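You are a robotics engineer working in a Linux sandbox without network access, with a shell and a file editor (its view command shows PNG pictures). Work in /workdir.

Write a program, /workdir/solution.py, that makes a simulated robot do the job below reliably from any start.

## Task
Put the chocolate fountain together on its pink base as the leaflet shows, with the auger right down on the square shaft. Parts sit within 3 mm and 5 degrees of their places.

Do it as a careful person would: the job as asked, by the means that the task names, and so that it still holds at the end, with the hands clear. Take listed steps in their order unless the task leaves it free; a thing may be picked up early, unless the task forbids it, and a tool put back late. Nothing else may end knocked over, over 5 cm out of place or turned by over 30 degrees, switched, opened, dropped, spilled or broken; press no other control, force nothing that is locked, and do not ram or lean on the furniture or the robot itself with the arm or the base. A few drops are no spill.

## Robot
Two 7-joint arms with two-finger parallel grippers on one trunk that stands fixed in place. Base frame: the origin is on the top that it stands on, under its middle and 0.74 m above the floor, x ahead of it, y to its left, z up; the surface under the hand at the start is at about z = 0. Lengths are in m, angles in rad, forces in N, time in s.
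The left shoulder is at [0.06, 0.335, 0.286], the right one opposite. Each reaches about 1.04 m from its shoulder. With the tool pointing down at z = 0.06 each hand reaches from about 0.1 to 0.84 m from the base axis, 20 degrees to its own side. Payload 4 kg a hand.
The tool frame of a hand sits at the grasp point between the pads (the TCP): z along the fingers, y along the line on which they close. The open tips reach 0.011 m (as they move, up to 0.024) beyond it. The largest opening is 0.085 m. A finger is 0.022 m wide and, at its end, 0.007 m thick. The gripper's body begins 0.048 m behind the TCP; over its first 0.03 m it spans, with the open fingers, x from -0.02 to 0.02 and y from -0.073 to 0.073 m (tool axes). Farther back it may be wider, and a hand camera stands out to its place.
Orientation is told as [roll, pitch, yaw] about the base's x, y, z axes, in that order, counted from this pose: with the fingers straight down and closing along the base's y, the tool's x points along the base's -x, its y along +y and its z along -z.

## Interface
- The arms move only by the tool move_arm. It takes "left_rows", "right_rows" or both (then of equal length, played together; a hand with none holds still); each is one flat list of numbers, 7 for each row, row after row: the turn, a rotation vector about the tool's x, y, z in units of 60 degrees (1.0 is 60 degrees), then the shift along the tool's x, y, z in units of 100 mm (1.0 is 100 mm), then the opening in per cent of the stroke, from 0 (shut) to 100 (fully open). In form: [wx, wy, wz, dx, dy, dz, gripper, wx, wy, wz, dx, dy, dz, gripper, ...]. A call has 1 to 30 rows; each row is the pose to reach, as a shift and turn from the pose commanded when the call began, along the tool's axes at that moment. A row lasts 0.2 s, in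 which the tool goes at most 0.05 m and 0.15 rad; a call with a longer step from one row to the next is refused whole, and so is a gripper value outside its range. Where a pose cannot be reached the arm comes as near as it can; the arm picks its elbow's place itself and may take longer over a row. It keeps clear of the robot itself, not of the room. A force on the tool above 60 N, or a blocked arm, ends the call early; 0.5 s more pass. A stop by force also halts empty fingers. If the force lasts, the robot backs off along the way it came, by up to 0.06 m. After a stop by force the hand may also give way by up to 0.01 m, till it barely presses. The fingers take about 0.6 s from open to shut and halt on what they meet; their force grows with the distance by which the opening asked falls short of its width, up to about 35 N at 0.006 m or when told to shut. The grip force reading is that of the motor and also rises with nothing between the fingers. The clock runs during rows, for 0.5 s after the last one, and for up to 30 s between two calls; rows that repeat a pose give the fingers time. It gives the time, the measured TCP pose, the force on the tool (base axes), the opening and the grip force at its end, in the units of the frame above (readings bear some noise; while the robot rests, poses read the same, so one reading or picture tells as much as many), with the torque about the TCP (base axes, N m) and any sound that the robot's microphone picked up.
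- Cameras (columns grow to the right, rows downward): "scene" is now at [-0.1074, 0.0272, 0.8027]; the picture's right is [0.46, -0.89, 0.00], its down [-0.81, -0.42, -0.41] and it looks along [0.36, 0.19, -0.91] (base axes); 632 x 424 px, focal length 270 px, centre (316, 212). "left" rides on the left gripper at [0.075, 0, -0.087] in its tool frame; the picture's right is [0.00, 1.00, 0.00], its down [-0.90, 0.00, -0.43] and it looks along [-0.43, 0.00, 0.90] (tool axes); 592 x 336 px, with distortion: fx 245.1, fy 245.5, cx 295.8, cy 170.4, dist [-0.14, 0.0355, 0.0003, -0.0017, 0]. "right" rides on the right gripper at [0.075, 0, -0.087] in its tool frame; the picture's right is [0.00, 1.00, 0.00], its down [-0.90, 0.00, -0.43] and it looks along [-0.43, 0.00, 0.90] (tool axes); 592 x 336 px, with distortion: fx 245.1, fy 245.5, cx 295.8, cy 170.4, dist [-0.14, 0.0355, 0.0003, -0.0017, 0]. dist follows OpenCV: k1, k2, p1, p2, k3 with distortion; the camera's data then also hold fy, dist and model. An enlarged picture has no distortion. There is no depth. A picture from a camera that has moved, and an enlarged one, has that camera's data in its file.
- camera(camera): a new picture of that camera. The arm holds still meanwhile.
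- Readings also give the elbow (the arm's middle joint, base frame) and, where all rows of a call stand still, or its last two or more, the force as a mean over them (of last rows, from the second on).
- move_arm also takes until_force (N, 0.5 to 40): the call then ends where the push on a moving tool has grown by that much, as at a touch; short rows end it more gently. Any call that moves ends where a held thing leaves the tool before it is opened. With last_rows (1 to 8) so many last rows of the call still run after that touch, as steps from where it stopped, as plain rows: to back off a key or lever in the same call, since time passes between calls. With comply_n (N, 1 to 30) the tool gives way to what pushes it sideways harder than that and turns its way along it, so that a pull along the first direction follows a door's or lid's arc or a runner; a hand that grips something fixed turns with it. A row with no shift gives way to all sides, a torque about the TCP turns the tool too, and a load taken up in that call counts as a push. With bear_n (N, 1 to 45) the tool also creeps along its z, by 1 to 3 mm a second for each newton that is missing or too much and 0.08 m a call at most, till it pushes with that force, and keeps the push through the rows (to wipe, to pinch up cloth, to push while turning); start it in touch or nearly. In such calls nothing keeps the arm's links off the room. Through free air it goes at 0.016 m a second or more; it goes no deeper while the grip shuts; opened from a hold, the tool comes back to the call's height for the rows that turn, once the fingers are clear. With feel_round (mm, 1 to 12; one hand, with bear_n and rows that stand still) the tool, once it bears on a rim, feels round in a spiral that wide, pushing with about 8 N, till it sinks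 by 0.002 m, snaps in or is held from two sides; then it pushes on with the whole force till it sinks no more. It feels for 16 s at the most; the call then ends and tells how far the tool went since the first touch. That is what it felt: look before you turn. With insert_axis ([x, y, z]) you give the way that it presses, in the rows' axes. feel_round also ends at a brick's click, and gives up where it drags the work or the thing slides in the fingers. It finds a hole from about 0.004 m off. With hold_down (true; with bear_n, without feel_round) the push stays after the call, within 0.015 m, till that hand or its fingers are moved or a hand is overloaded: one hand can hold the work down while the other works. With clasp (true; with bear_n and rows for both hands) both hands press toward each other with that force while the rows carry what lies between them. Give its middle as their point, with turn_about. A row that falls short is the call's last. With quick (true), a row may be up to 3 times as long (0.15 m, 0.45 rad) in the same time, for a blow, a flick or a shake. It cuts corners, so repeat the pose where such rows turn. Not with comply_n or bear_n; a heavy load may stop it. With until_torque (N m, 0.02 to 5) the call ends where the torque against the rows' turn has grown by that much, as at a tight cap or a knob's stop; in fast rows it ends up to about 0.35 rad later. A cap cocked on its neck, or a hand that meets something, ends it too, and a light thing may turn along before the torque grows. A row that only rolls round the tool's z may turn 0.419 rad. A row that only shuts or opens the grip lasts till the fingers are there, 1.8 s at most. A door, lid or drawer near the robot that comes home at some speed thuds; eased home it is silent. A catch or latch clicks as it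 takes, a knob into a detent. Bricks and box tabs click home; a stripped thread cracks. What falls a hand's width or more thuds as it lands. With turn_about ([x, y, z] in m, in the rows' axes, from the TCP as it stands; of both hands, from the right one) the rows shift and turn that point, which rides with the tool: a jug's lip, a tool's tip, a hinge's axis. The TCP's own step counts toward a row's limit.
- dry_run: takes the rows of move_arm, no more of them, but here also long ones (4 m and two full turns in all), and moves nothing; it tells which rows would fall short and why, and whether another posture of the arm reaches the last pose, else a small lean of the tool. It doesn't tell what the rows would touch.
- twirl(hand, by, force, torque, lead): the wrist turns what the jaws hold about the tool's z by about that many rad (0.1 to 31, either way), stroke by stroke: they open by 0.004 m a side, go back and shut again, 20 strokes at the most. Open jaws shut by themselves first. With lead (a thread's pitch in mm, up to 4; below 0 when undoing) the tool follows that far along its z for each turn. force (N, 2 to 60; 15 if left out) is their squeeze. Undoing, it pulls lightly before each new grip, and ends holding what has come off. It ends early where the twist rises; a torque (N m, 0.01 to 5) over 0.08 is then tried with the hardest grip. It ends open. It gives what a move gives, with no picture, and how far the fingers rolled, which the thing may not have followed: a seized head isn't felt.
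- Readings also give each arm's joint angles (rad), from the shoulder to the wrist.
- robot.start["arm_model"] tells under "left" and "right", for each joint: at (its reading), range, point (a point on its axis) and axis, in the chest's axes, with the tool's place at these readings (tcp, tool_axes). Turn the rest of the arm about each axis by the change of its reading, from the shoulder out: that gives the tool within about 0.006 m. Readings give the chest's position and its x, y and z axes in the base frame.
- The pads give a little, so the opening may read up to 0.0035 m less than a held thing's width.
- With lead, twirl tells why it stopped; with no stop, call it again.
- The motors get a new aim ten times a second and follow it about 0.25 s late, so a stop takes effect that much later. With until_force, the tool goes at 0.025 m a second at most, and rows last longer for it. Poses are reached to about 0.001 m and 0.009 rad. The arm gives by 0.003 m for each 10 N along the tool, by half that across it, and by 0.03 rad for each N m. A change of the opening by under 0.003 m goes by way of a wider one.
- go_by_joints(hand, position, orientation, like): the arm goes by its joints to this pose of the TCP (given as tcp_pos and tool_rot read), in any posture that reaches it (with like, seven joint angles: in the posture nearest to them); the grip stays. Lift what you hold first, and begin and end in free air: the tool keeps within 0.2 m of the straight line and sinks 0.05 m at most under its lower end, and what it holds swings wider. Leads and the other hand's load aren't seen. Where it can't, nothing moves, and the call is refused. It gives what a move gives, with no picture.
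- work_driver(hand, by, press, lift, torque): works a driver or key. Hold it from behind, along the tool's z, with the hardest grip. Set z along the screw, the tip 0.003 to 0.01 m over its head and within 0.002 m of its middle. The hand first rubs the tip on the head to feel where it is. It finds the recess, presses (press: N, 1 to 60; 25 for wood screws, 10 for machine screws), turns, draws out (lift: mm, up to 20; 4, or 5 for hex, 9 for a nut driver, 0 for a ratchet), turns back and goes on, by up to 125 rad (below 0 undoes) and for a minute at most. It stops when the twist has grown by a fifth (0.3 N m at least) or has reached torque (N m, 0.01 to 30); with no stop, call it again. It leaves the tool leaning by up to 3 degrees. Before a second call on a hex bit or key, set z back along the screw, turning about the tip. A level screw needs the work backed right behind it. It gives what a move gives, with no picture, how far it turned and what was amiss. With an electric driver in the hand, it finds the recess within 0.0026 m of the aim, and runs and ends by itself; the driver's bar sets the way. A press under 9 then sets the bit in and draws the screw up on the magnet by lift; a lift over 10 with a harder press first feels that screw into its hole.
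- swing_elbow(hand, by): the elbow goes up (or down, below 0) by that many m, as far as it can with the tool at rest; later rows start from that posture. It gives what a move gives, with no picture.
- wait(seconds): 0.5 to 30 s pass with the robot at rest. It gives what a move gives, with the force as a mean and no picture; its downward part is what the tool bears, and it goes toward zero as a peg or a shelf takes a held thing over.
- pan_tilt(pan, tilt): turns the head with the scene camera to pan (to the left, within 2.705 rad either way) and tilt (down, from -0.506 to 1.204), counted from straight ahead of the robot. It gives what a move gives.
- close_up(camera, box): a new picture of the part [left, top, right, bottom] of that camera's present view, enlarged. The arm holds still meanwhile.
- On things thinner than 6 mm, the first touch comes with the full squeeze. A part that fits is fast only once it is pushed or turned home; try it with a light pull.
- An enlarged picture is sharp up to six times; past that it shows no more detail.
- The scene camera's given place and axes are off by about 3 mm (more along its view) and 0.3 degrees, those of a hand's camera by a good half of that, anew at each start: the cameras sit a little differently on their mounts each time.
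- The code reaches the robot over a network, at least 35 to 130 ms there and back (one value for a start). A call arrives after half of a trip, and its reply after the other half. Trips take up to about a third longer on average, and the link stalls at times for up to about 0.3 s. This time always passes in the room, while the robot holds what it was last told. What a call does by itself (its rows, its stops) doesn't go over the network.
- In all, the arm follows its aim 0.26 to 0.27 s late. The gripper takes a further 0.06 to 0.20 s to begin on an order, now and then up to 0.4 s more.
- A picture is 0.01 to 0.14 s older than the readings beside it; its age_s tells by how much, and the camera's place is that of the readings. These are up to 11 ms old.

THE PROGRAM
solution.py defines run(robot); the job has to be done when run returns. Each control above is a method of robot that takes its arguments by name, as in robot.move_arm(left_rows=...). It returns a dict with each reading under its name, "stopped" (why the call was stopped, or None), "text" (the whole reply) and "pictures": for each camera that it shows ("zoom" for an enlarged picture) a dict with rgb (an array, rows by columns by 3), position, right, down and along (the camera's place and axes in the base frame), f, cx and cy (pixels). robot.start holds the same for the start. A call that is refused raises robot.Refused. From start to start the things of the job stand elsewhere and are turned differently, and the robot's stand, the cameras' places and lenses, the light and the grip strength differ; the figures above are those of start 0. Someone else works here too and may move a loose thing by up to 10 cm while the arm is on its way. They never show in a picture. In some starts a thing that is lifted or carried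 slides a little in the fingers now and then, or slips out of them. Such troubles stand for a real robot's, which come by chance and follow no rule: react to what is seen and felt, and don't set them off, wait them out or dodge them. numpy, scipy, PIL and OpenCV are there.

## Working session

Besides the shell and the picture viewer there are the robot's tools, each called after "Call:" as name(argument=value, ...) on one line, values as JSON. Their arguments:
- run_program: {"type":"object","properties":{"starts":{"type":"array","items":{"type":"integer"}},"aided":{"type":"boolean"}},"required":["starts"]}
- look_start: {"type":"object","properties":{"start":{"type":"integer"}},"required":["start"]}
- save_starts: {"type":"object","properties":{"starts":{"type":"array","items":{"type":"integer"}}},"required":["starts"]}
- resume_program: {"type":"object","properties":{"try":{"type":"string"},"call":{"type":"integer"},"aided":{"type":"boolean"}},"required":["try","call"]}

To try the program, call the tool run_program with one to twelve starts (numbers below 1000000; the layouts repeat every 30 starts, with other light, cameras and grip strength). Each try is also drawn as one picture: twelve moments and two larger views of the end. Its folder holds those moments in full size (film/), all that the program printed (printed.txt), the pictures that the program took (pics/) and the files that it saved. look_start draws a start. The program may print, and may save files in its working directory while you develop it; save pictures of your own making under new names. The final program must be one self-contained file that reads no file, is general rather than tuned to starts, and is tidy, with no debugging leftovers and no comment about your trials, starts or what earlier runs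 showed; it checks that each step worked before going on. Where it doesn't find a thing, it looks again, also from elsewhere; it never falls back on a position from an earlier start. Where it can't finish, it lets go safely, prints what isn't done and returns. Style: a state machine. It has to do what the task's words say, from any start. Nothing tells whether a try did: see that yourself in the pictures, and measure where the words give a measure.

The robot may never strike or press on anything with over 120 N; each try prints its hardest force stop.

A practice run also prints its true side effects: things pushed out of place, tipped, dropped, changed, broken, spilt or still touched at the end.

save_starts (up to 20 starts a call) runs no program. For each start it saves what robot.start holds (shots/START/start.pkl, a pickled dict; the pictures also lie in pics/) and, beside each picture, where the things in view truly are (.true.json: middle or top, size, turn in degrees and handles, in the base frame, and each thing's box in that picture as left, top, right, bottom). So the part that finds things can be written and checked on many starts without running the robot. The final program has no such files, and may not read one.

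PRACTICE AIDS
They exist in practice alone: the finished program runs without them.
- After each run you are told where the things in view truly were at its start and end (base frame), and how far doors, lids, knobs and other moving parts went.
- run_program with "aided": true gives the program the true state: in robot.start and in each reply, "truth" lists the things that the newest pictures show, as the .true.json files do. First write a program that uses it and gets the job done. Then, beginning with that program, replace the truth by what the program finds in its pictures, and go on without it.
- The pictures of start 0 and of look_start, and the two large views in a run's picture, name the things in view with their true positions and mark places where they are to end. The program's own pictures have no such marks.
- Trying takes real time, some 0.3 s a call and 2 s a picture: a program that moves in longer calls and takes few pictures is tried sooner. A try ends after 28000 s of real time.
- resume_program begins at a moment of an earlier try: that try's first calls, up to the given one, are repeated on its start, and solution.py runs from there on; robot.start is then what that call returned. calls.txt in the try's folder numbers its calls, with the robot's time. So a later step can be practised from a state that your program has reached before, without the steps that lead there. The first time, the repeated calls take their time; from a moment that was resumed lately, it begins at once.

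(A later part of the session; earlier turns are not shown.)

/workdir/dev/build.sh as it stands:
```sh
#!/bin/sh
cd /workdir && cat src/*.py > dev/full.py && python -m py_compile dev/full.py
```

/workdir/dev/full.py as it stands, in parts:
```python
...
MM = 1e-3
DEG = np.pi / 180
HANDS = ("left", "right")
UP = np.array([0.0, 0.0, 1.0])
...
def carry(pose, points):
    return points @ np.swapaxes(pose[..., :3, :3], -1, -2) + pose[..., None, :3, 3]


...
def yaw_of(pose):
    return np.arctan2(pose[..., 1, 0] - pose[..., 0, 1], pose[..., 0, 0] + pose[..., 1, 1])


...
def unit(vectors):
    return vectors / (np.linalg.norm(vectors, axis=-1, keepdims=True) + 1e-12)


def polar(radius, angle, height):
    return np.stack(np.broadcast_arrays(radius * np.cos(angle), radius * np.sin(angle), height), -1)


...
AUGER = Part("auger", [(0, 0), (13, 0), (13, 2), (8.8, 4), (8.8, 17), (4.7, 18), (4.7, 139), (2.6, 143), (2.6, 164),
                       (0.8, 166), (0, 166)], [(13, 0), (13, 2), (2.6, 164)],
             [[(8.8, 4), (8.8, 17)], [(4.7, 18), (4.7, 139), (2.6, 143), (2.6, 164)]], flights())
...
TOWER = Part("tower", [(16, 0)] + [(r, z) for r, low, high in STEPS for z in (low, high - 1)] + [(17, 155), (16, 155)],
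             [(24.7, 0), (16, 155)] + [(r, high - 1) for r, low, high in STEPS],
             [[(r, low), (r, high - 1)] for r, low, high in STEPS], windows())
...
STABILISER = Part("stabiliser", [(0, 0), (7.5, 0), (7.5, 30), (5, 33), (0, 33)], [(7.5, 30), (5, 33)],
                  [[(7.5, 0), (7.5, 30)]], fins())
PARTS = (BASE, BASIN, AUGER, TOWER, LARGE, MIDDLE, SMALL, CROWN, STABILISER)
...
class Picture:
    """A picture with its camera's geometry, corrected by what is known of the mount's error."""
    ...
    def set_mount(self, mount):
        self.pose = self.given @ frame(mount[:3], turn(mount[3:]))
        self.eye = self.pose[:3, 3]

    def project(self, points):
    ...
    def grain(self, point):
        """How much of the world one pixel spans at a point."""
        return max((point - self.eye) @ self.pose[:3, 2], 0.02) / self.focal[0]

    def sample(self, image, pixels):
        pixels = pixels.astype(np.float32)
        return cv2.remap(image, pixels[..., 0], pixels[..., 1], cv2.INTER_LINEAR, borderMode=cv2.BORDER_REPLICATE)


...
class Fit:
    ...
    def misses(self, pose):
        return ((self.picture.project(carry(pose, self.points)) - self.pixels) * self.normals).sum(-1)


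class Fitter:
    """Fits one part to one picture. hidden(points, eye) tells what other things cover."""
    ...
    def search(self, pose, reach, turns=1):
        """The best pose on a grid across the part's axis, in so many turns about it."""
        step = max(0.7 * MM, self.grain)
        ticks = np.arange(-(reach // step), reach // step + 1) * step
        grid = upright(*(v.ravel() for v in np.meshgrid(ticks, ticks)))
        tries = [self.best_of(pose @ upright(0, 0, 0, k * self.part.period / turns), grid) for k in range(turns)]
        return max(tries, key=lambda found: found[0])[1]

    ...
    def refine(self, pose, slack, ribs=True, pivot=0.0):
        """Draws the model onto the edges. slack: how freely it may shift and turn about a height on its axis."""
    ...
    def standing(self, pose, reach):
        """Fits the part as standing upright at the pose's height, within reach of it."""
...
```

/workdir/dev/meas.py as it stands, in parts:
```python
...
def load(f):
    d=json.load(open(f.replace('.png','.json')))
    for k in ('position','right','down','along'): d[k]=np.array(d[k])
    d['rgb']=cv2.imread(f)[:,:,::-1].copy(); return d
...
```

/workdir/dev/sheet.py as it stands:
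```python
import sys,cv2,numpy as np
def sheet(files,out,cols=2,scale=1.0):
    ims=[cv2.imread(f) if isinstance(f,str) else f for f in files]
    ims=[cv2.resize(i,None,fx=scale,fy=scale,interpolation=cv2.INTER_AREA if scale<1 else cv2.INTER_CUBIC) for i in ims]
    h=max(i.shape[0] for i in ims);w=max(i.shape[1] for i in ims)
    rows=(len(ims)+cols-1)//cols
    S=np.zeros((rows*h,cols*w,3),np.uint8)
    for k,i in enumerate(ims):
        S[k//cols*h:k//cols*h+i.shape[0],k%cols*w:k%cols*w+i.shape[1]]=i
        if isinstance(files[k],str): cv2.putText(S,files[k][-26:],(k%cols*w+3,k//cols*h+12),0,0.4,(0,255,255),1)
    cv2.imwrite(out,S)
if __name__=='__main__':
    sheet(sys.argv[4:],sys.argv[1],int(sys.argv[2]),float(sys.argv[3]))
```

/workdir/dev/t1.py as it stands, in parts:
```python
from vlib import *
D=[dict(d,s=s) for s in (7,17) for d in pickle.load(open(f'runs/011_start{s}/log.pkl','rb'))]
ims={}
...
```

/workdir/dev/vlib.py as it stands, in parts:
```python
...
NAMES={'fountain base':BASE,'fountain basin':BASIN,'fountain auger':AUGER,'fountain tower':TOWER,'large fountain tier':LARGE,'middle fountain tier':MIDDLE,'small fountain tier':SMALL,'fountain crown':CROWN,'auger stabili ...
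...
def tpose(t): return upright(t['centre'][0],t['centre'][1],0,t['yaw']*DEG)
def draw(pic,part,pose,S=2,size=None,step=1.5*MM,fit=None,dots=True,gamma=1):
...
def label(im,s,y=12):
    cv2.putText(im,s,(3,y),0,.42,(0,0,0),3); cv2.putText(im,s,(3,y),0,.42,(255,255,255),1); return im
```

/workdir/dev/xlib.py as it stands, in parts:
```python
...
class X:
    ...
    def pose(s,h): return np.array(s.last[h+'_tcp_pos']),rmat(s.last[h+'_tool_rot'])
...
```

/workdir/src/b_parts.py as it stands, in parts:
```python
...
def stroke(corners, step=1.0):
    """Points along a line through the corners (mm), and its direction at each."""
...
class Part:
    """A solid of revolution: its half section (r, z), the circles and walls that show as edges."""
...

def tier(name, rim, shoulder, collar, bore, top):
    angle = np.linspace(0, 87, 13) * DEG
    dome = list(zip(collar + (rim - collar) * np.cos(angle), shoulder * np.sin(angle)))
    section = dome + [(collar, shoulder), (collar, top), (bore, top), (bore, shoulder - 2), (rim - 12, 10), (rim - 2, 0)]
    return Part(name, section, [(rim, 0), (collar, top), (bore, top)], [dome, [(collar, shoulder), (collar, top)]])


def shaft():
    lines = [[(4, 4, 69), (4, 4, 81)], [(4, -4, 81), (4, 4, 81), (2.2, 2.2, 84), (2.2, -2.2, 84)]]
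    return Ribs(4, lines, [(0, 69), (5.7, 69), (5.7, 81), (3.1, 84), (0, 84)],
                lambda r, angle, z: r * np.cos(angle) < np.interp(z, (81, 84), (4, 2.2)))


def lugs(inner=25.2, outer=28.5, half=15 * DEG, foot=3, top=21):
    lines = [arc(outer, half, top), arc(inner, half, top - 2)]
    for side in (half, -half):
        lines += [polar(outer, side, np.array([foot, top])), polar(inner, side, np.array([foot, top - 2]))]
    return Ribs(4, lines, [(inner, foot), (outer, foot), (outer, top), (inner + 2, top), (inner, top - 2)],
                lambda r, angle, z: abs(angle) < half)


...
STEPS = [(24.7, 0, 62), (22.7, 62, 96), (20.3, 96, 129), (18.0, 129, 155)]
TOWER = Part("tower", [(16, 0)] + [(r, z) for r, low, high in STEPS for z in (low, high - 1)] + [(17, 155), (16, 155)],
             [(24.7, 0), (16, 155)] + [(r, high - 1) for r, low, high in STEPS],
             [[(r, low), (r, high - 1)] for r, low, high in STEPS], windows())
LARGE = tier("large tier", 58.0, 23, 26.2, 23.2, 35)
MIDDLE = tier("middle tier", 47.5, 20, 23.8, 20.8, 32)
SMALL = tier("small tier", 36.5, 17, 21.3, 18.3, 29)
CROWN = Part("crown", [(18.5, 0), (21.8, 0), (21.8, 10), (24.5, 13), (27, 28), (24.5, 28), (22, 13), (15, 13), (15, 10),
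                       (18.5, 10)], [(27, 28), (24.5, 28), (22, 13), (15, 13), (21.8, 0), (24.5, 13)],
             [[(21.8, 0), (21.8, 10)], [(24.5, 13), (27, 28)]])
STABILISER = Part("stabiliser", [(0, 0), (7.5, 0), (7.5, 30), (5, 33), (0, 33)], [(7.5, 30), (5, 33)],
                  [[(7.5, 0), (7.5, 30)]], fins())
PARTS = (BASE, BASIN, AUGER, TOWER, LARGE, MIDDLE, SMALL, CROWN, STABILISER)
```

View /workdir/pics/f_basin.png

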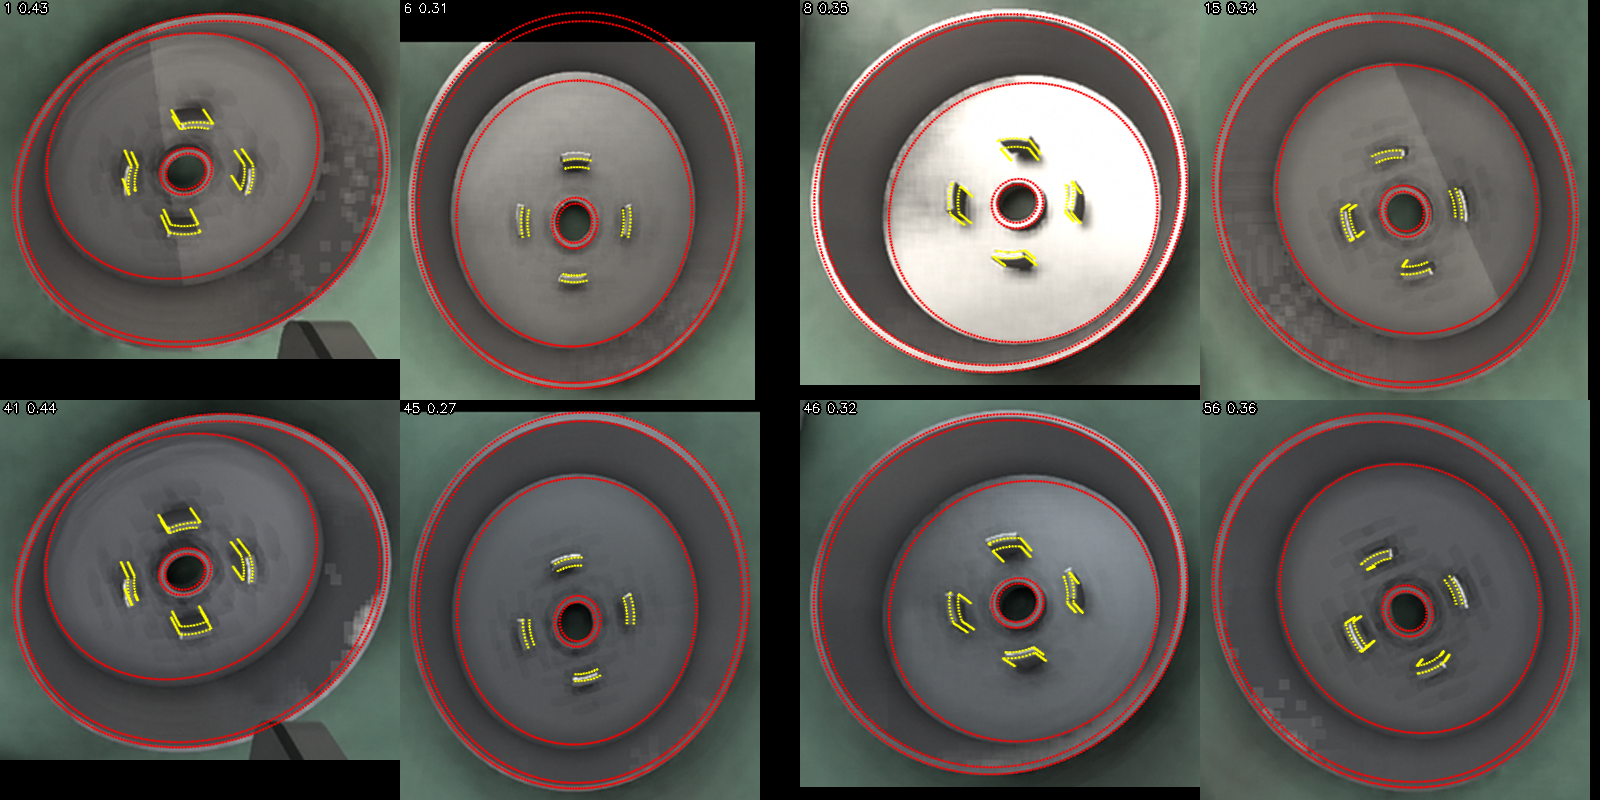

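View /workdir/pics/f_base.png

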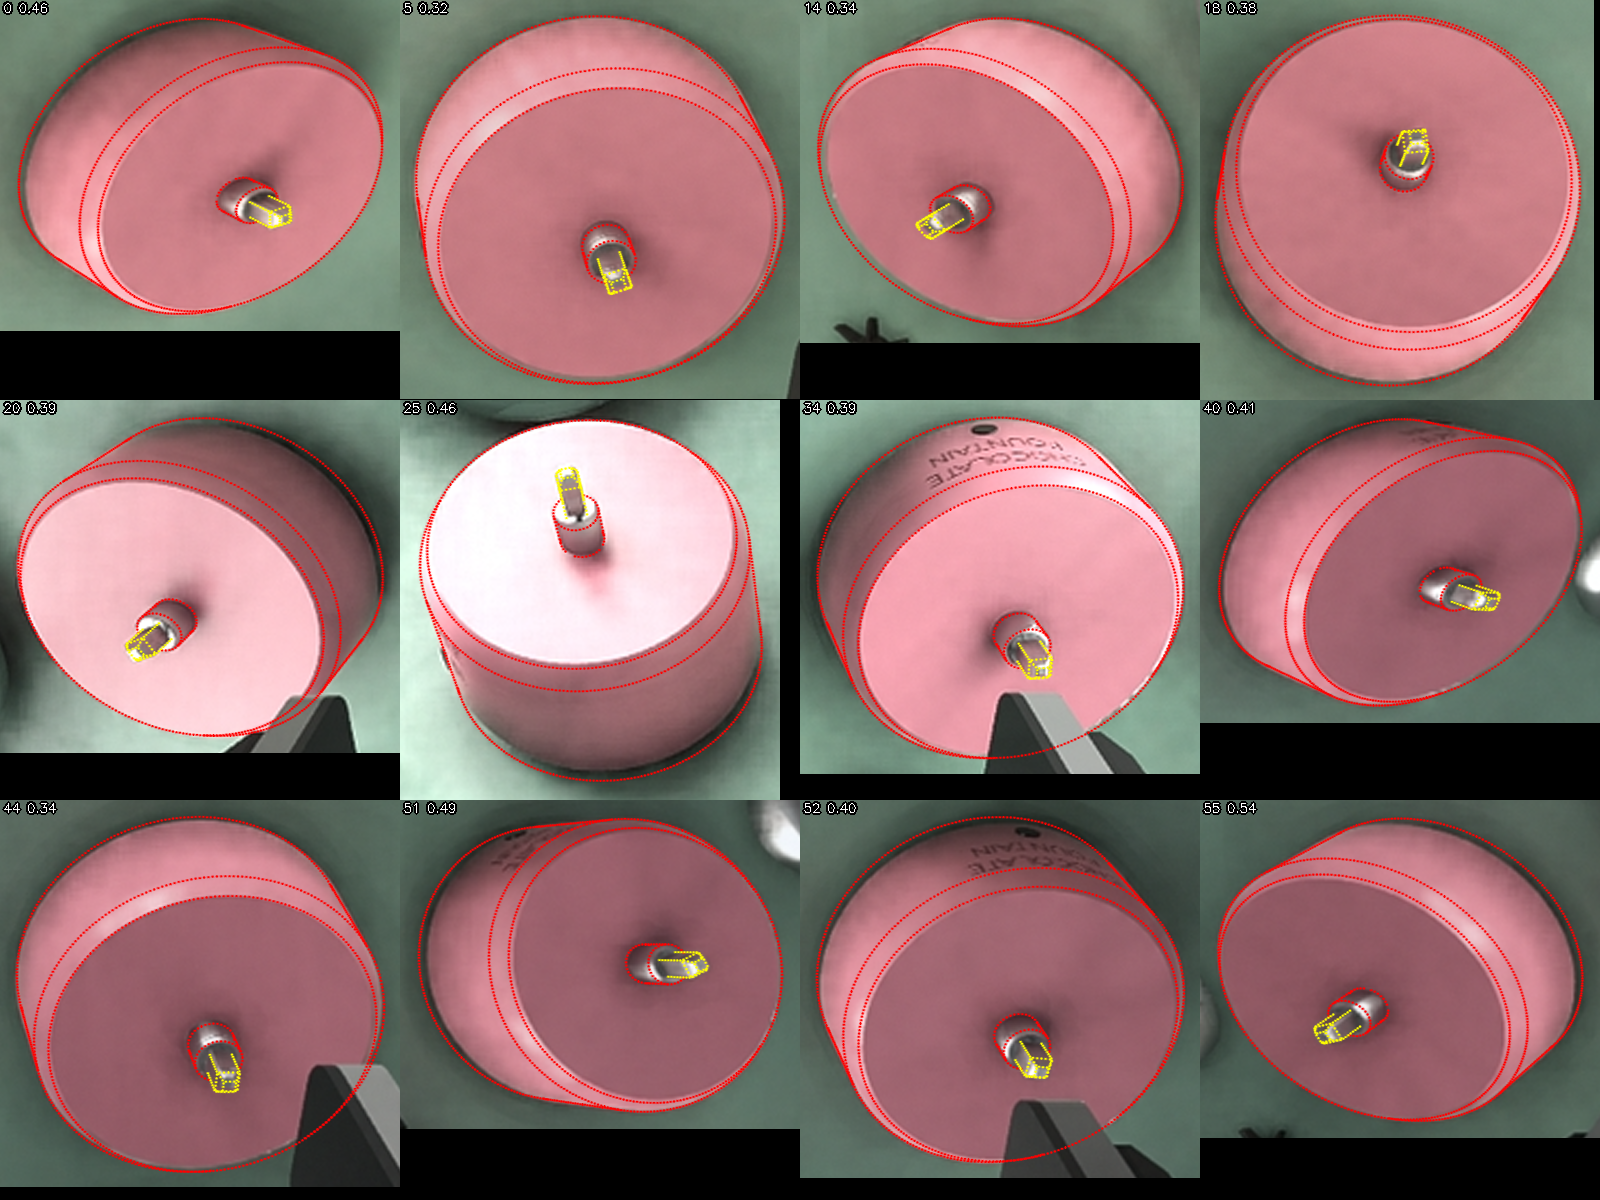

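```bash
cd /workdir && cat > dev/t2.py <<'E'
# ring voting after camera calibration
from vlib import *
D=[dict(d,s=s) for s in (7,17) for d in pickle.load(open(f'runs/011_start{s}/log.pkl','rb'))]
mounts={(s,h):np.zeros(6) for s in (7,17) for h in HANDS}
P={}
for d in D:
    d['part']=NAMES[d['name']]; d['P']=Picture(d['pic'],np.zeros(6)); d['T']=tpose(d['truth']); P[d['s'],d['name']]=d['T'].copy()
keys=list(P); mk=list(mounts)
for it in range(3):
    for d in D:
        d['P'].set_mount(mounts[d['s'],d['cam']]); F=Fitter(d['P'],d['part'],d['T'],nothing); T=P[d['s'],d['name']]
        if d['part'] is AUGER: d['fit']=F.standing(T,.005 if it==0 else .001)
        else: d['fit']=F.refine(F.search(T,.005 if it==0 else .001),(.01,.01,0,0,0,0),ribs=d['part'] is STABILISER)
    T0={k:P[k].copy() for k in keys}
    def res(v):
        out=[]
        for d in D:
            i=mk.index((d['s'],d['cam'])); j=keys.index((d['s'],d['name']))
            d['P'].set_mount(v[6*i:6*i+6]); T=d['fit'].pose.copy(); T[:2,3]=d['T'][:2,3]+v[24+2*j:26+2*j]
            m=d['fit'].misses(T)*d['P'].grain(T[:3,3])/MM
            out.append(m/.3*np.sqrt(20/len(m)))
        return np.concatenate(out+[v[:24]/np.tile([.002]*3+[.004]*3,4),v[24:]/.0003])
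    r=least_squares(res,np.zeros(24+2*len(keys)),x_scale=1e-3,max_nfev=5)
    for i,k in enumerate(mk): mounts[k]=r.x[6*i:6*i+6]; print(k,mounts[k]*1000)
    for d in D:
        j=keys.index((d['s'],d['name'])); P[d['s'],d['name']][:2,3]=d['T'][:2,3]+r.x[24+2*j:26+2*j]
    print(r.cost, r.x[24:]*1000)
pickle.dump((mounts,P),open('dev/cal.pkl','wb'))
for d in D:
    d['P'].set_mount(mounts[d['s'],d['cam']]); F=Fitter(d['P'],d['part'],d['T'],nothing); T=P[d['s'],d['name']]
    f=F.standing(T,.001) if d['part'] is AUGER else F.refine(T,(.01,.01,0,0,0,0),ribs=False)
    d['e']=(f.pose-T)[:2,3]/MM
for p in PARTS: print(p.name,np.array([np.linalg.norm(d['e']) for d in D if d['part'] is p]).round(2))
E
python dev/t2.py
cat > dev/t3.py <<'E'
from vlib import *
D=[dict(d,s=s) for s in (7,17) for d in pickle.load(open(f'runs/011_start{s}/log.pkl','rb'))]
mounts,P=pickle.load(open('dev/cal.pkl','rb'))
from scipy.ndimage import maximum_filter
ims=[]
for name,part in NAMES.items():
    if part in (AUGER,): continue
    rr=np.arange(2,part.radius/MM+3,.2); zz=np.arange(-2,part.height/MM+3,.2 if part is not TOWER else .4)
    S=np.zeros((len(zz),len(rr)));n=0
    for d in D:
        if d['name']!=name: continue
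        pic=Picture(d['pic'],mounts[d['s'],d['cam']]); T=P[d['s'],name]; F=Fitter(pic,part,T,nothing)
        T=F.refine(T,(.01,.01,0,0,0,0),ribs=False).pose
        g=cv2.GaussianBlur(pic.tones,(0,0),.5); gx=cv2.Sobel(g,cv2.CV_32F,1,0)/8; gy=cv2.Sobel(g,cv2.CV_32F,0,1)/8
        for a in np.arange(0,2*np.pi,.1):
            p=polar(rr[None]*MM,a,zz[:,None]*MM); px=pic.project(carry(T,p)); t=unit(pic.project(carry(T,p+polar(1e-4,a+np.pi/2,0)))-px)
            X=pic.sample(gx,px);Y=pic.sample(gy,px)
            nn=np.sqrt(((X*t[...,1:]-Y*t[...,:1])**2).mean(-1)); tt=np.sqrt(((X*t[...,:1]+Y*t[...,1:])**2).mean(-1))
            S+=np.sqrt(np.maximum(nn-2*tt,0)); n+=1
    S/=n
    pk=np.argwhere((S==maximum_filter(S,9))&(S>.35*S.max()))
    print(part.name,[(round(float(rr[j]),1),round(float(zz[i]),1),round(float(S[i,j]),3)) for i,j in sorted(pk.tolist(),key=lambda k:-S[tuple(k)])[:12]])
    im=cv2.applyColorMap((S[::-1]/S.max()*255).astype(np.uint8),cv2.COLORMAP_INFERNO)
    sz=zz[1]-zz[0]
    for r,z in part.section: cv2.circle(im,(round((r-2)/.2),round((zz[-1]-z)/sz)),1,(0,255,0),-1)
    ims.append(cv2.resize(im,None,fx=440/max(im.shape),fy=440/max(im.shape)))
sheet(ims,'pics/a.png',4)
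E
python dev/t3.py
```

```text
(7, 'left') [-2.554 -0.857  1.217 -0.959  2.092  4.469]
(7, 'right') [ 0.599 -1.639  1.156  2.394 -2.444  0.84 ]
(17, 'left') [ 1.338 -2.048 -0.044 -4.682 -1.299 -3.037]
(17, 'right') [-0.695 -0.149  2.555 -2.55  -1.427  2.397]
3543.1127861995083 [ 0.478 -0.239  0.794 -0.457  1.071  0.405  0.668  0.254  0.496  0.555 -0.116 -0.113  0.562  0.101  0.009  0.358  0.237  0.234  0.217 -2.277  0.335 -1.118 -0.283 -0.758
 -0.198 -2.329  0.251 -2.162 -0.304 -1.152 -0.244 -1.799 -0.342 -0.763 -0.518 -0.952]
(7, 'left') [-2.187 -1.053  1.223 -1.78   1.384  5.144]
(7, 'right') [ 0.858 -1.51   0.929  2.384 -3.089  1.241]
(17, 'left') [ 1.096 -2.116 -0.451 -5.12  -0.695 -2.356]
(17, 'right') [-1.204  0.832  2.648  0.605 -0.093  2.157]
2834.20243228487 [ 0.182  0.058  0.612 -0.378  1.025  0.108  0.765  0.203  0.364  0.668 -0.121 -0.286  0.517  0.156 -0.1    0.375  0.065  0.526  0.161 -2.522  0.335 -1.163  0.121 -0.516
 -0.381 -2.377  0.252 -1.985 -0.269 -1.149 -0.329 -1.687 -0.277 -0.926 -0.564 -1.038]
(7, 'left') [-1.949 -1.282  0.963 -2.538  0.677  4.548]
(7, 'right') [ 0.502 -1.682  1.329  2.003 -2.212  1.276]
(17, 'left') [ 0.994 -2.444 -0.223 -5.898 -0.263 -1.92 ]
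(17, 'right') [-1.189  0.852  2.591  0.638 -0.157  2.201]
2681.9756802460556 [ 0.298 -0.717  0.633 -0.445  1.096  0.31   0.628  0.194  0.452  1.162 -0.237 -0.221  0.52   0.052  0.019  0.349  0.188  0.702  0.208 -2.372 -0.188 -1.054 -0.165 -0.831
 -0.168 -2.436  0.167 -2.047 -0.28  -1.125 -0.309 -1.674 -0.328 -0.903 -0.533 -1.04 ]
base [0.57 0.81 0.71 0.56 0.45 0.08 0.82 0.61 0.23 0.71 0.39 0.53 0.07 0.15 0.88]
basin [1.26 0.91 0.41 0.38 1.07 0.47 0.7  0.67]
auger [0.22 0.41 0.72 0.27 0.54]
tower [0.49 0.55 0.08 0.35 0.51 0.71 0.25]
large tier [0.21 0.43 0.27 0.51 0.62 0.17 0.16 0.11 0.15]
middle tier [0.28 0.23 0.17 0.15 0.35 0.38 0.07 0.31 0.85 0.22]
small tier [0.17 0.12 0.28 0.19 0.21 0.01 0.3 ]
crown [0.28 0.23 0.36 0.53 0.31 0.22 0.86 0.71 0.54 0.71]
stabiliser [0.49 0.36 0.1  0.33 0.5  0.25 0.08 0.27]
base [(60.2, 57.0, 0.231), (66.4, 50.4, 0.177), (70.4, 8.8, 0.167), (7.8, 70.2, 0.129), (8.6, 55.4, 0.116), (9.0, 64.4, 0.109), (4.4, 79.0, 0.104), (2.6, 85.0, 0.102), (5.8, 51.8, 0.097), (69.4, 35.2, 0.094), (69.0, 32.4, 0.093), (12.2, 59.2, 0.092)]
basin [(9.2, 13.0, 0.46), (82.6, 36.6, 0.283), (79.2, 37.6, 0.272), (65.2, 6.0, 0.256), (80.8, 32.2, 0.235), (63.8, 15.4, 0.178)]
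tower [(15.0, 153.6, 0.377), (17.4, 153.2, 0.249), (22.6, 96.0, 0.156), (18.0, 125.2, 0.154), (20.0, 126.8, 0.154), (20.2, 93.2, 0.148), (25.0, 60.8, 0.147)]
large tier [(23.4, 35.0, 0.495), (23.4, 22.2, 0.338), (26.6, 34.8, 0.271), (58.4, 6.4, 0.214), (27.0, 27.4, 0.201)]
middle tier [(21.0, 32.0, 0.426), (21.2, 18.2, 0.306), (24.0, 31.8, 0.22), (47.8, 5.8, 0.217), (23.2, 25.4, 0.158)]
small tier [(18.4, 29.0, 0.437), (18.4, 16.0, 0.358), (37.2, 5.2, 0.205), (21.6, 28.8, 0.203)]
crown [(14.4, 13.8, 0.268), (25.4, 29.6, 0.179), (26.8, 26.8, 0.162), (27.8, 29.6, 0.161), (23.2, 10.0, 0.158), (16.2, 17.6, 0.157), (24.0, 12.6, 0.154), (22.8, 16.8, 0.134), (20.0, 15.6, 0.131), (21.8, 14.0, 0.13), (21.4, 19.0, 0.127), (22.0, 20.0, 0.127)]
stabiliser [(8.0, 29.0, 0.219), (4.4, 32.6, 0.213), (7.8, 16.8, 0.112), (7.8, 3.2, 0.089), (8.0, 7.6, 0.089), (8.0, 6.2, 0.086), (8.0, 0.2, 0.082), (10.2, 22.4, 0.079)]
```

View /workdir/pics/a.png

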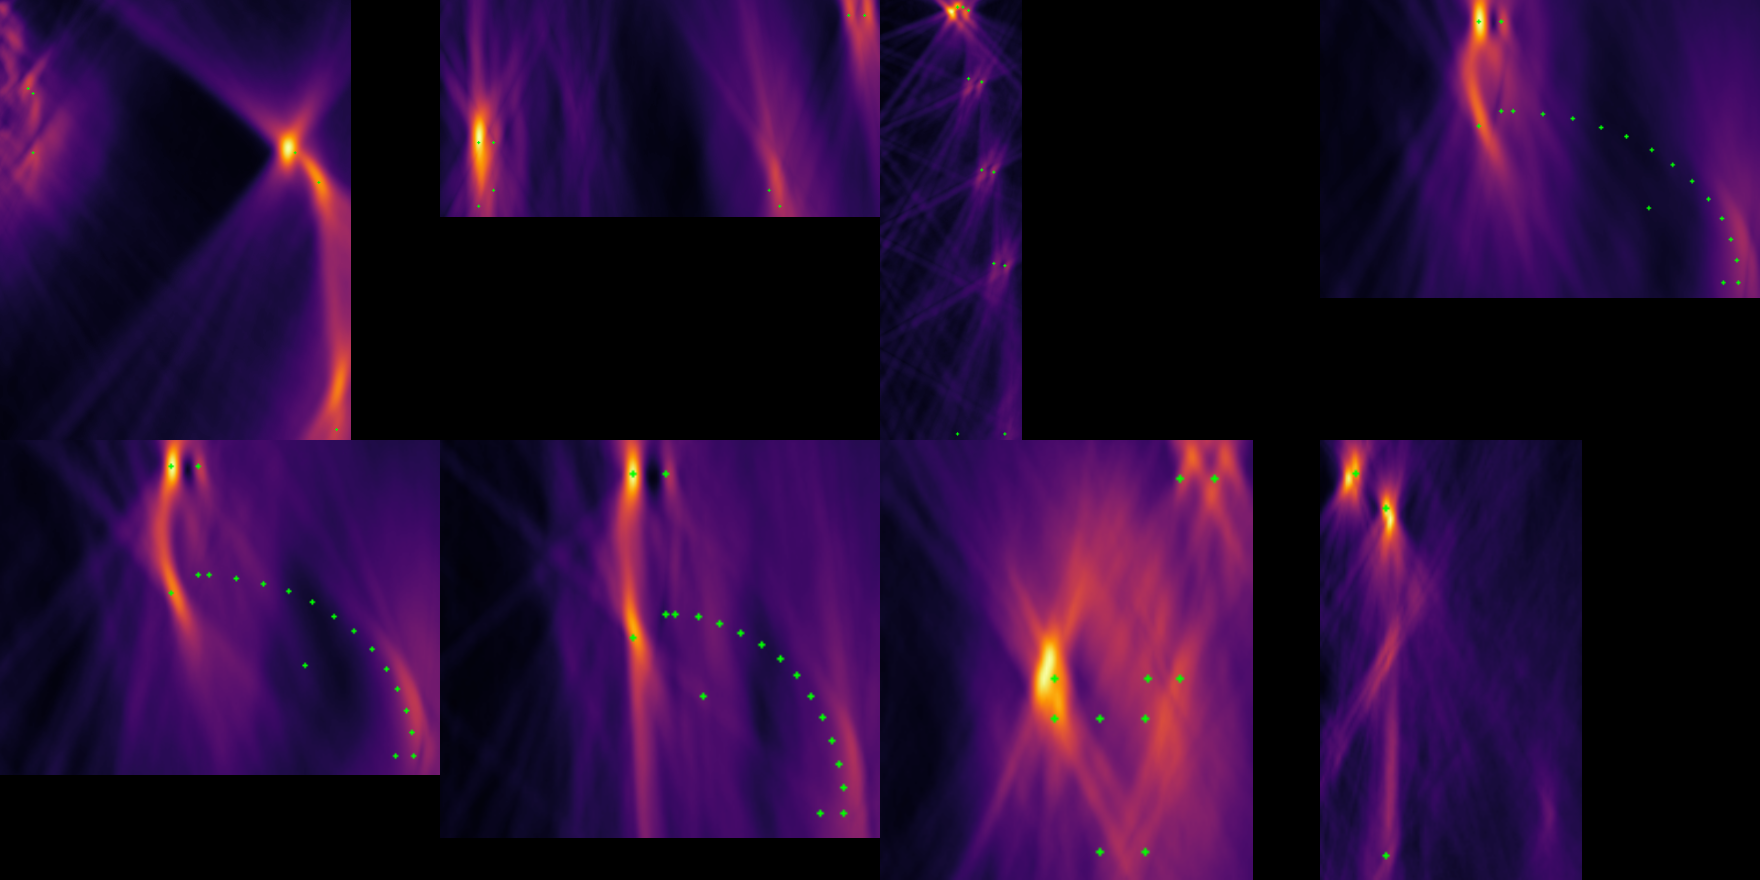

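```bash
cd /workdir && python - <<'E'
s=open('src/b_parts.py').read()
a=s.index('def tier(');b=s.index('def shaft')
s=s[:a]+'''def tier(name, rim, collar, bore, top):
    shoulder = top - 12
    angle = np.linspace(0, 87, 13) * DEG
    dome = list(zip(collar + (rim - collar) * np.cos(angle), 2 + (shoulder - 2) * np.sin(angle)))
    section = [(rim, 0)] + dome + [(collar, shoulder), (collar, top), (bore, top), (bore, shoulder - 2), (rim - 12, 10),
                                   (rim - 2, 0)]
    return Part(name, section, [(rim, 0), (collar, top), (bore, top), (bore, shoulder - 2)],
                [dome, [(collar, shoulder), (collar, top)]])


'''+s[b:]
s=s.replace('58.0, 23, 26.2, 23.2, 35','58.0, 26.2, 23.3, 35').replace('47.5, 20, 23.8, 20.8, 32','47.5, 23.8, 20.9, 32').replace('36.5, 17, 21.3, 18.3, 29','36.5, 21.3, 18.4, 29')
a=s.index('BASE = ');b=s.index('AUGER = ')
s=s[:a]+'''BASE = Part("base", [(0, 0), (70, 0), (70, 8), (66.3, 49.5), (60, 56), (8.7, 56), (8.7, 68), (7.5, 69), (0, 69)],
            [(66.3, 49.5), (60, 56), (8.7, 56), (7.5, 69)], [[(70, 8), (66.3, 49.5)], [(8.7, 56), (8.7, 68)]], shaft())
BASIN = Part("basin", [(9.2, 0), (68, 0), (82, 36), (79, 36), (66, 3), (12, 3), (12, 12), (9.2, 12)],
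             [(82, 36), (79, 36), (68, 0), (66, 3), (12, 12), (9.2, 12)], [[(68, 0), (82, 36)]], lugs())
'''+s[b:]
s=s.replace('(17, 155), (16, 155)]','(17.3, 155), (15, 155)]').replace('[(24.7, 0), (16, 155)] + [(r, high - 1) for r, low, high in STEPS]','[(24.7, 0), (15, 155), (17.3, 155)] + [(r, high - 1) for r, low, high in STEPS[:3]]').replace('[(16, 0)] +','[(15, 0)] +')
s=s.replace('(15, 13)','(14.4, 13)').replace('(15, 10)','(14.4, 10)').replace('(7.5, 0), (7.5, 30), (5, 33), (0, 33)], [(7.5, 30), (5, 33)]','(8, 0), (8, 29.5), (4.5, 33), (0, 33)], [(8, 29.5), (4.5, 33)]').replace('[[(7.5, 0), (7.5, 30)]]','[[(8, 0), (8, 29.5)]]')
open('src/b_parts.py','w').write(s)
E
dev/build.sh
cat > dev/t4.py <<'E'
# BA with ring dims
from vlib import *
D=[dict(d,s=s) for s in (7,17) for d in pickle.load(open(f'runs/011_start{s}/log.pkl','rb'))]
mounts,P0=pickle.load(open('dev/cal.pkl','rb'))
for d in D:
    d['part']=NAMES[d['name']]; d['P']=Picture(d['pic'],mounts[d['s'],d['cam']]); d['T']=tpose(d['truth']); d['k']=(d['s'],d['name'],d['cam'])
    F=Fitter(d['P'],d['part'],d['T'],nothing); T=P0[d['s'],d['name']]
    d['fit']=F.standing(T,.0015) if d['part'] is AUGER else F.refine(F.search(T,.0015),(.01,.01,0,0,0,0),ribs=d['part'] is STABILISER)
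keys=list(dict.fromkeys(d['k'] for d in D)); mk=list(mounts)
tags={}
for d in D:
    p=d['fit'].points/MM; r=np.hypot(p[:,0],p[:,1]); t=np.full(len(p),-1)
    for w in d['part'].walls:
        at,_=stroke(w,.2); on=np.hypot(r[:,None]-at[:,0],p[:,2:]-at[:,1]).min(1)<.12
        t[on]=tags.setdefault((d['part'].name,'wall',round(float(w[0][0]),1),round(float(w[0][1]),1)),len(tags))
    for R,Z in d['part'].rings: t[np.hypot(r-R,p[:,2]-Z)<1e-3]=tags.setdefault((d['part'].name,'ring',R,Z),len(tags))
    d['t']=t; d['rad']=unit(p*[1,1,0])
n0=24+2*len(keys); N=n0+2*len(tags)
def one(d,v,extra=(0,0)):
    i=mk.index((d['s'],d['cam'])); j=keys.index(d['k']); f=d['fit']
    d['P'].set_mount(v[6*i:6*i+6]); T=f.pose.copy(); T[:2,3]=d['T'][:2,3]+v[24+2*j:26+2*j]+extra
    o=np.vstack([v[n0:].reshape(-1,2),[0,0]])[d['t']]
    m=((d['P'].project(carry(T,f.points+d['rad']*o[:,:1]+UP*o[:,1:]))-f.pixels)*f.normals).sum(-1)*d['P'].grain(T[:3,3])/MM
    return m/.3*np.sqrt(20/len(m))
top={k:abs(k[3]-[p for p in PARTS if p.name==k[0]][0].height/MM)<.01 or k[1]=='wall' for k in tags}
sig=np.array([[1e-3,1e-4 if top[k] else 1.5e-3] for k in tags]).ravel()
def res(v): return np.concatenate([one(d,v) for d in D]+[v[:24]/np.tile([.002]*3+[.004]*3,4),v[24:n0]/.003,v[n0:]/sig])
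r=least_squares(res,np.zeros(N),x_scale=1e-3,max_nfev=5); v=r.x
for i,k in enumerate(mk): mounts[k]=v[6*i:6*i+6]; print(k,mounts[k]*1000)
P={}
for j,k in enumerate(keys):
    ds=[d for d in D if d['k']==k]; T=ds[0]['T'].copy(); T[:2,3]+=v[24+2*j:26+2*j]; P[k[:2]]=T
    print(k,T[:2,3],v[24+2*j:26+2*j]*1000,np.array([np.linalg.norm(least_squares(lambda e:one(d,v,e),[0,0],x_scale=1e-3).x)*1000 for d in ds]).round(2))
for k,i in tags.items(): print(k,(v[n0+2*i:n0+2*i+2]*1000+k[2:]).round(1),sum((d['t']==i).sum() for d in D))
pickle.dump((mounts,P),open('dev/cal.pkl','wb'))
E
python dev/t4.py >/dev/null; python dev/t4.py
```

```text
(7, 'left') [ 0.18  -0.875  0.562 -1.793 -4.368  2.762]
(7, 'right') [ 0.572 -1.884  0.987  1.564 -2.134  0.404]
(17, 'left') [ 1.046 -1.359  0.001 -2.985 -0.428 -1.896]
(17, 'right') [-1.077  0.729  2.421  0.054 -0.298  2.136]
(7, 'fountain base', 'left') [0.267 0.041] [0.357 0.759] [0.21 0.25 0.38 0.08]
(7, 'fountain basin', 'left') [0.22 0.24] [ 0.493 -0.171] [0.54 0.07 0.52 0.11]
(7, 'fountain auger', 'left') [0.354 0.459] [0.712 0.439] [0.09 0.37 0.72]
(7, 'fountain tower', 'left') [0.203 0.405] [ 0.546 -0.16 ] [0.25 0.34 0.2  0.18]
(7, 'fountain crown', 'left') [0.417 0.04 ] [0.349 0.248] [0.13 0.1  0.39 0.76 0.31]
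(7, 'fountain base', 'right') [0.267 0.04 ] [-0.115 -0.284] [0.15 0.13 0.24]
(7, 'middle fountain tier', 'right') [ 0.433 -0.224] [-0.16  -0.138] [0.08 0.15 0.06 0.12 0.1  0.32]
(7, 'auger stabiliser', 'right') [ 0.355 -0.1  ] [0.528 0.114] [0.06 0.18 0.22 0.17]
(7, 'large fountain tier', 'right') [ 0.213 -0.183] [-0.095  0.219] [0.22 0.14 0.17 0.15 0.42]
(7, 'small fountain tier', 'right') [ 0.235 -0.462] [0.133 0.277] [0.08 0.06]
(17, 'fountain base', 'left') [0.302 0.011] [ 0.228 -1.818] [0.57 0.21 0.04 0.09 0.4  0.29]
(17, 'fountain basin', 'left') [0.22  0.227] [ 0.076 -1.203] [0.35 0.21 0.42 0.21]
(17, 'fountain tower', 'left') [0.392 0.426] [-0.138 -1.229] [0.06 0.14 0.3 ]
(17, 'fountain crown', 'left') [0.375 0.294] [-0.149 -2.191] [0.4  0.31 0.08 0.17 0.48]
(17, 'fountain auger', 'left') [0.203 0.41 ] [ 0.542 -1.764] [0.19 0.24]
(17, 'fountain base', 'right') [0.302 0.011] [ 0.156 -2.386] [0.26 0.37]
(17, 'small fountain tier', 'right') [ 0.302 -0.152] [-0.238 -1.213] [0.14 0.14 0.16 0.06 0.15]
(17, 'auger stabiliser', 'right') [ 0.403 -0.135] [-0.366 -1.679] [0.1  0.19 0.21 0.17]
(17, 'large fountain tier', 'right') [ 0.121 -0.151] [-0.323 -0.933] [0.13 0.2  0.14 0.17]
(17, 'middle fountain tier', 'right') [ 0.505 -0.337] [-0.52  -1.087] [0.04 0.23 0.67 0.25]
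('base', 'wall', 70.0, 8.0) [69.9  8. ] 654
('base', 'wall', 8.7, 56.0) [ 8.7 56. ] 117
('base', 'ring', 66.3, 49.5) [66.2 50.3] 1678
('base', 'ring', 60, 56) [59.9 56.7] 2434
('base', 'ring', 8.7, 56) [ 8.9 56.3] 149
('base', 'ring', 7.5, 69) [ 7.4 69.8] 187
('basin', 'wall', 68.0, 0.0) [68.  0.] 0
('basin', 'ring', 82, 36) [82.8 35.5] 951
('basin', 'ring', 79, 36) [79.7 35.9] 945
('basin', 'ring', 68, 0) [68.  0.] 0
('basin', 'ring', 66, 3) [66.1  2.3] 1173
('basin', 'ring', 12, 12) [12.4 11.4] 146
('basin', 'ring', 9.2, 12) [ 9.3 11.3] 147
('auger', 'wall', 8.8, 4.0) [8.6 4. ] 6
('auger', 'wall', 4.7, 18.0) [ 4.8 18. ] 182
('auger', 'ring', 13, 0) [13.1  1.1] 129
('auger', 'ring', 13, 2) [13.2  3.1] 187
('auger', 'ring', 2.6, 164) [  2.6 163.9] 36
('tower', 'wall', 24.7, 0.0) [24.7  0. ] 233
('tower', 'wall', 22.7, 62.0) [22.8 62. ] 224
('tower', 'wall', 20.3, 96.0) [20.3 96. ] 245
('tower', 'wall', 18.0, 129.0) [ 18. 129.] 207
('tower', 'ring', 24.7, 0) [24.9  0.3] 228
('tower', 'ring', 15, 155) [ 14.9 154.9] 510
('tower', 'ring', 17.3, 155) [ 17.3 154.9] 496
('tower', 'ring', 24.7, 61) [24.7 61.5] 374
('tower', 'ring', 22.7, 95) [22.7 95.5] 136
('tower', 'ring', 20.3, 128) [ 20.3 128.3] 146
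('crown', 'wall', 21.8, 0.0) [21.8 -0. ] 0
('crown', 'wall', 24.5, 13.0) [25.1 13. ] 140
('crown', 'ring', 27, 28) [27.7 27.7] 481
('crown', 'ring', 24.5, 28) [25.  27.6] 619
('crown', 'ring', 22, 13) [22.3 11. ] 485
('crown', 'ring', 14.4, 13) [14.4 11.2] 487
('crown', 'ring', 21.8, 0) [22.  -1.1] 172
('crown', 'ring', 24.5, 13) [24.9 12.6] 315
('middle tier', 'wall', 47.5, 2.0) [47.7  2. ] 55
('middle tier', 'wall', 23.8, 20.0) [23.9 20. ] 99
('middle tier', 'ring', 47.5, 0) [47.7  1. ] 735
('middle tier', 'ring', 23.8, 32) [24. 32.] 740
('middle tier', 'ring', 20.9, 32) [20.9 32.1] 1167
('middle tier', 'ring', 20.9, 18) [20.9 18.6] 466
('stabiliser', 'wall', 8.0, 0.0) [8. 0.] 308
('stabiliser', 'ring', 8, 29.5) [ 8.  29.4] 393
('stabiliser', 'ring', 4.5, 33) [ 4.5 33. ] 209
('large tier', 'wall', 58.0, 2.0) [58.  2.] 23
('large tier', 'wall', 26.2, 23.0) [26.4 23. ] 87
('large tier', 'ring', 58.0, 0) [58.2  0.8] 583
('large tier', 'ring', 26.2, 35) [26.5 34.9] 566
('large tier', 'ring', 23.3, 35) [23.3 34.9] 998
('large tier', 'ring', 23.3, 21) [23.4 21.6] 330
('small tier', 'wall', 36.5, 2.0) [36.6  2. ] 13
('small tier', 'wall', 21.3, 17.0) [21.3 17. ] 44
('small tier', 'ring', 36.5, 0) [36.6 -0.2] 298
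('small tier', 'ring', 21.3, 29) [21.5 28.9] 495
('small tier', 'ring', 18.4, 29) [18.4 28.9] 716
('small tier', 'ring', 18.4, 15) [18.5 15.4] 400
```

```bash
cd /workdir && python - <<'E'
s=open('src/b_parts.py').read()
a=s.index('BASE = ');b=s.index('AUGER = ')
s=s[:a]+'''BASE = Part("base", [(0, 0), (70, 0), (70, 8), (66.2, 50), (60, 56.4), (8.8, 56.4), (8.8, 68), (7.4, 69.4), (0, 69.4)],
            [(66.2, 50), (60, 56.4), (8.8, 56.4), (7.4, 69.4)], [[(70, 8), (66.2, 50)], [(8.8, 56.4), (8.8, 68)]], shaft())
BASIN = Part("basin", [(9.3, 0), (68, 0), (82.7, 35.8), (79.7, 35.8), (66, 2.6), (12.4, 2.6), (12.4, 11.7), (9.3, 11.7)],
             [(82.7, 35.8), (79.7, 35.8), (68, 0), (66, 2.6), (12.4, 11.7), (9.3, 11.7)], [[(68, 0), (82.7, 35.8)]], lugs())
'''+s[b:]
a=s.index('CROWN = ');b=s.index('STABILISER = ')
s=s[:a]+'''CROWN = Part("crown", [(18.5, 0), (21.8, 0), (21.8, 9.5), (24.9, 12.6), (27.6, 28), (25, 28), (22.3, 11.5), (14.4, 11.5),
                       (14.4, 9.5), (18.5, 9.5)], [(27.6, 28), (25, 28), (22.3, 11.5), (14.4, 11.5), (21.8, 0), (24.9, 12.6)],
             [[(21.8, 0), (21.8, 9.5)], [(24.9, 12.6), (27.6, 28)]])
'''+s[b:]
s=s.replace('58.0, 26.2, 23.3, 35','58.1, 26.4, 23.3, 35').replace('47.5, 23.8, 20.9, 32','47.6, 23.9, 20.9, 32').replace('36.5, 21.3, 18.4, 29','36.6, 21.4, 18.4, 29').replace('shoulder - 2)','shoulder - 1.5)')
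open('src/b_parts.py','w').write(s)
E
dev/build.sh
cat > dev/t5.py <<'E'
from vlib import *
D=[dict(d,s=s) for s in (7,17) for d in pickle.load(open(f'runs/011_start{s}/log.pkl','rb'))]
mounts,P=pickle.load(open('dev/cal.pkl','rb'))
ims=[]
for i in map(int,sys.argv[1:]):
    d=D[i];part=NAMES[d['name']]; pic=Picture(d['pic'],mounts[d['s'],d['cam']]); T=P[d['s'],d['name']]; F=Fitter(pic,part,T,nothing)
    f=F.standing(T,.001); print(i,part.name,yaw_of(T)/DEG,yaw_of(f.pose)/DEG,f.match,f.rib_match)
    ims+=[label(draw(pic,part,f.pose if part is AUGER else T,size=560,dots=k,gamma=1.2),str(i)) for k in (0,1)]
sheet(ims,'pics/a.png',4)
E
python dev/t5.py 10 48 11 42
```

```text
10 auger -119.0 -51.76810196564866 0.6799180565533511 0.6601334372600185
48 auger -116.00000000000001 -92.90100802019231 0.5985437476367609 0.6005342552580358
11 tower 121.99999999999999 167.7025823569932 0.5240022123381088 0.6226415094339622
42 tower -178.0 -145.88795816968153 0.6376578023259046 0.35714285714285715
```

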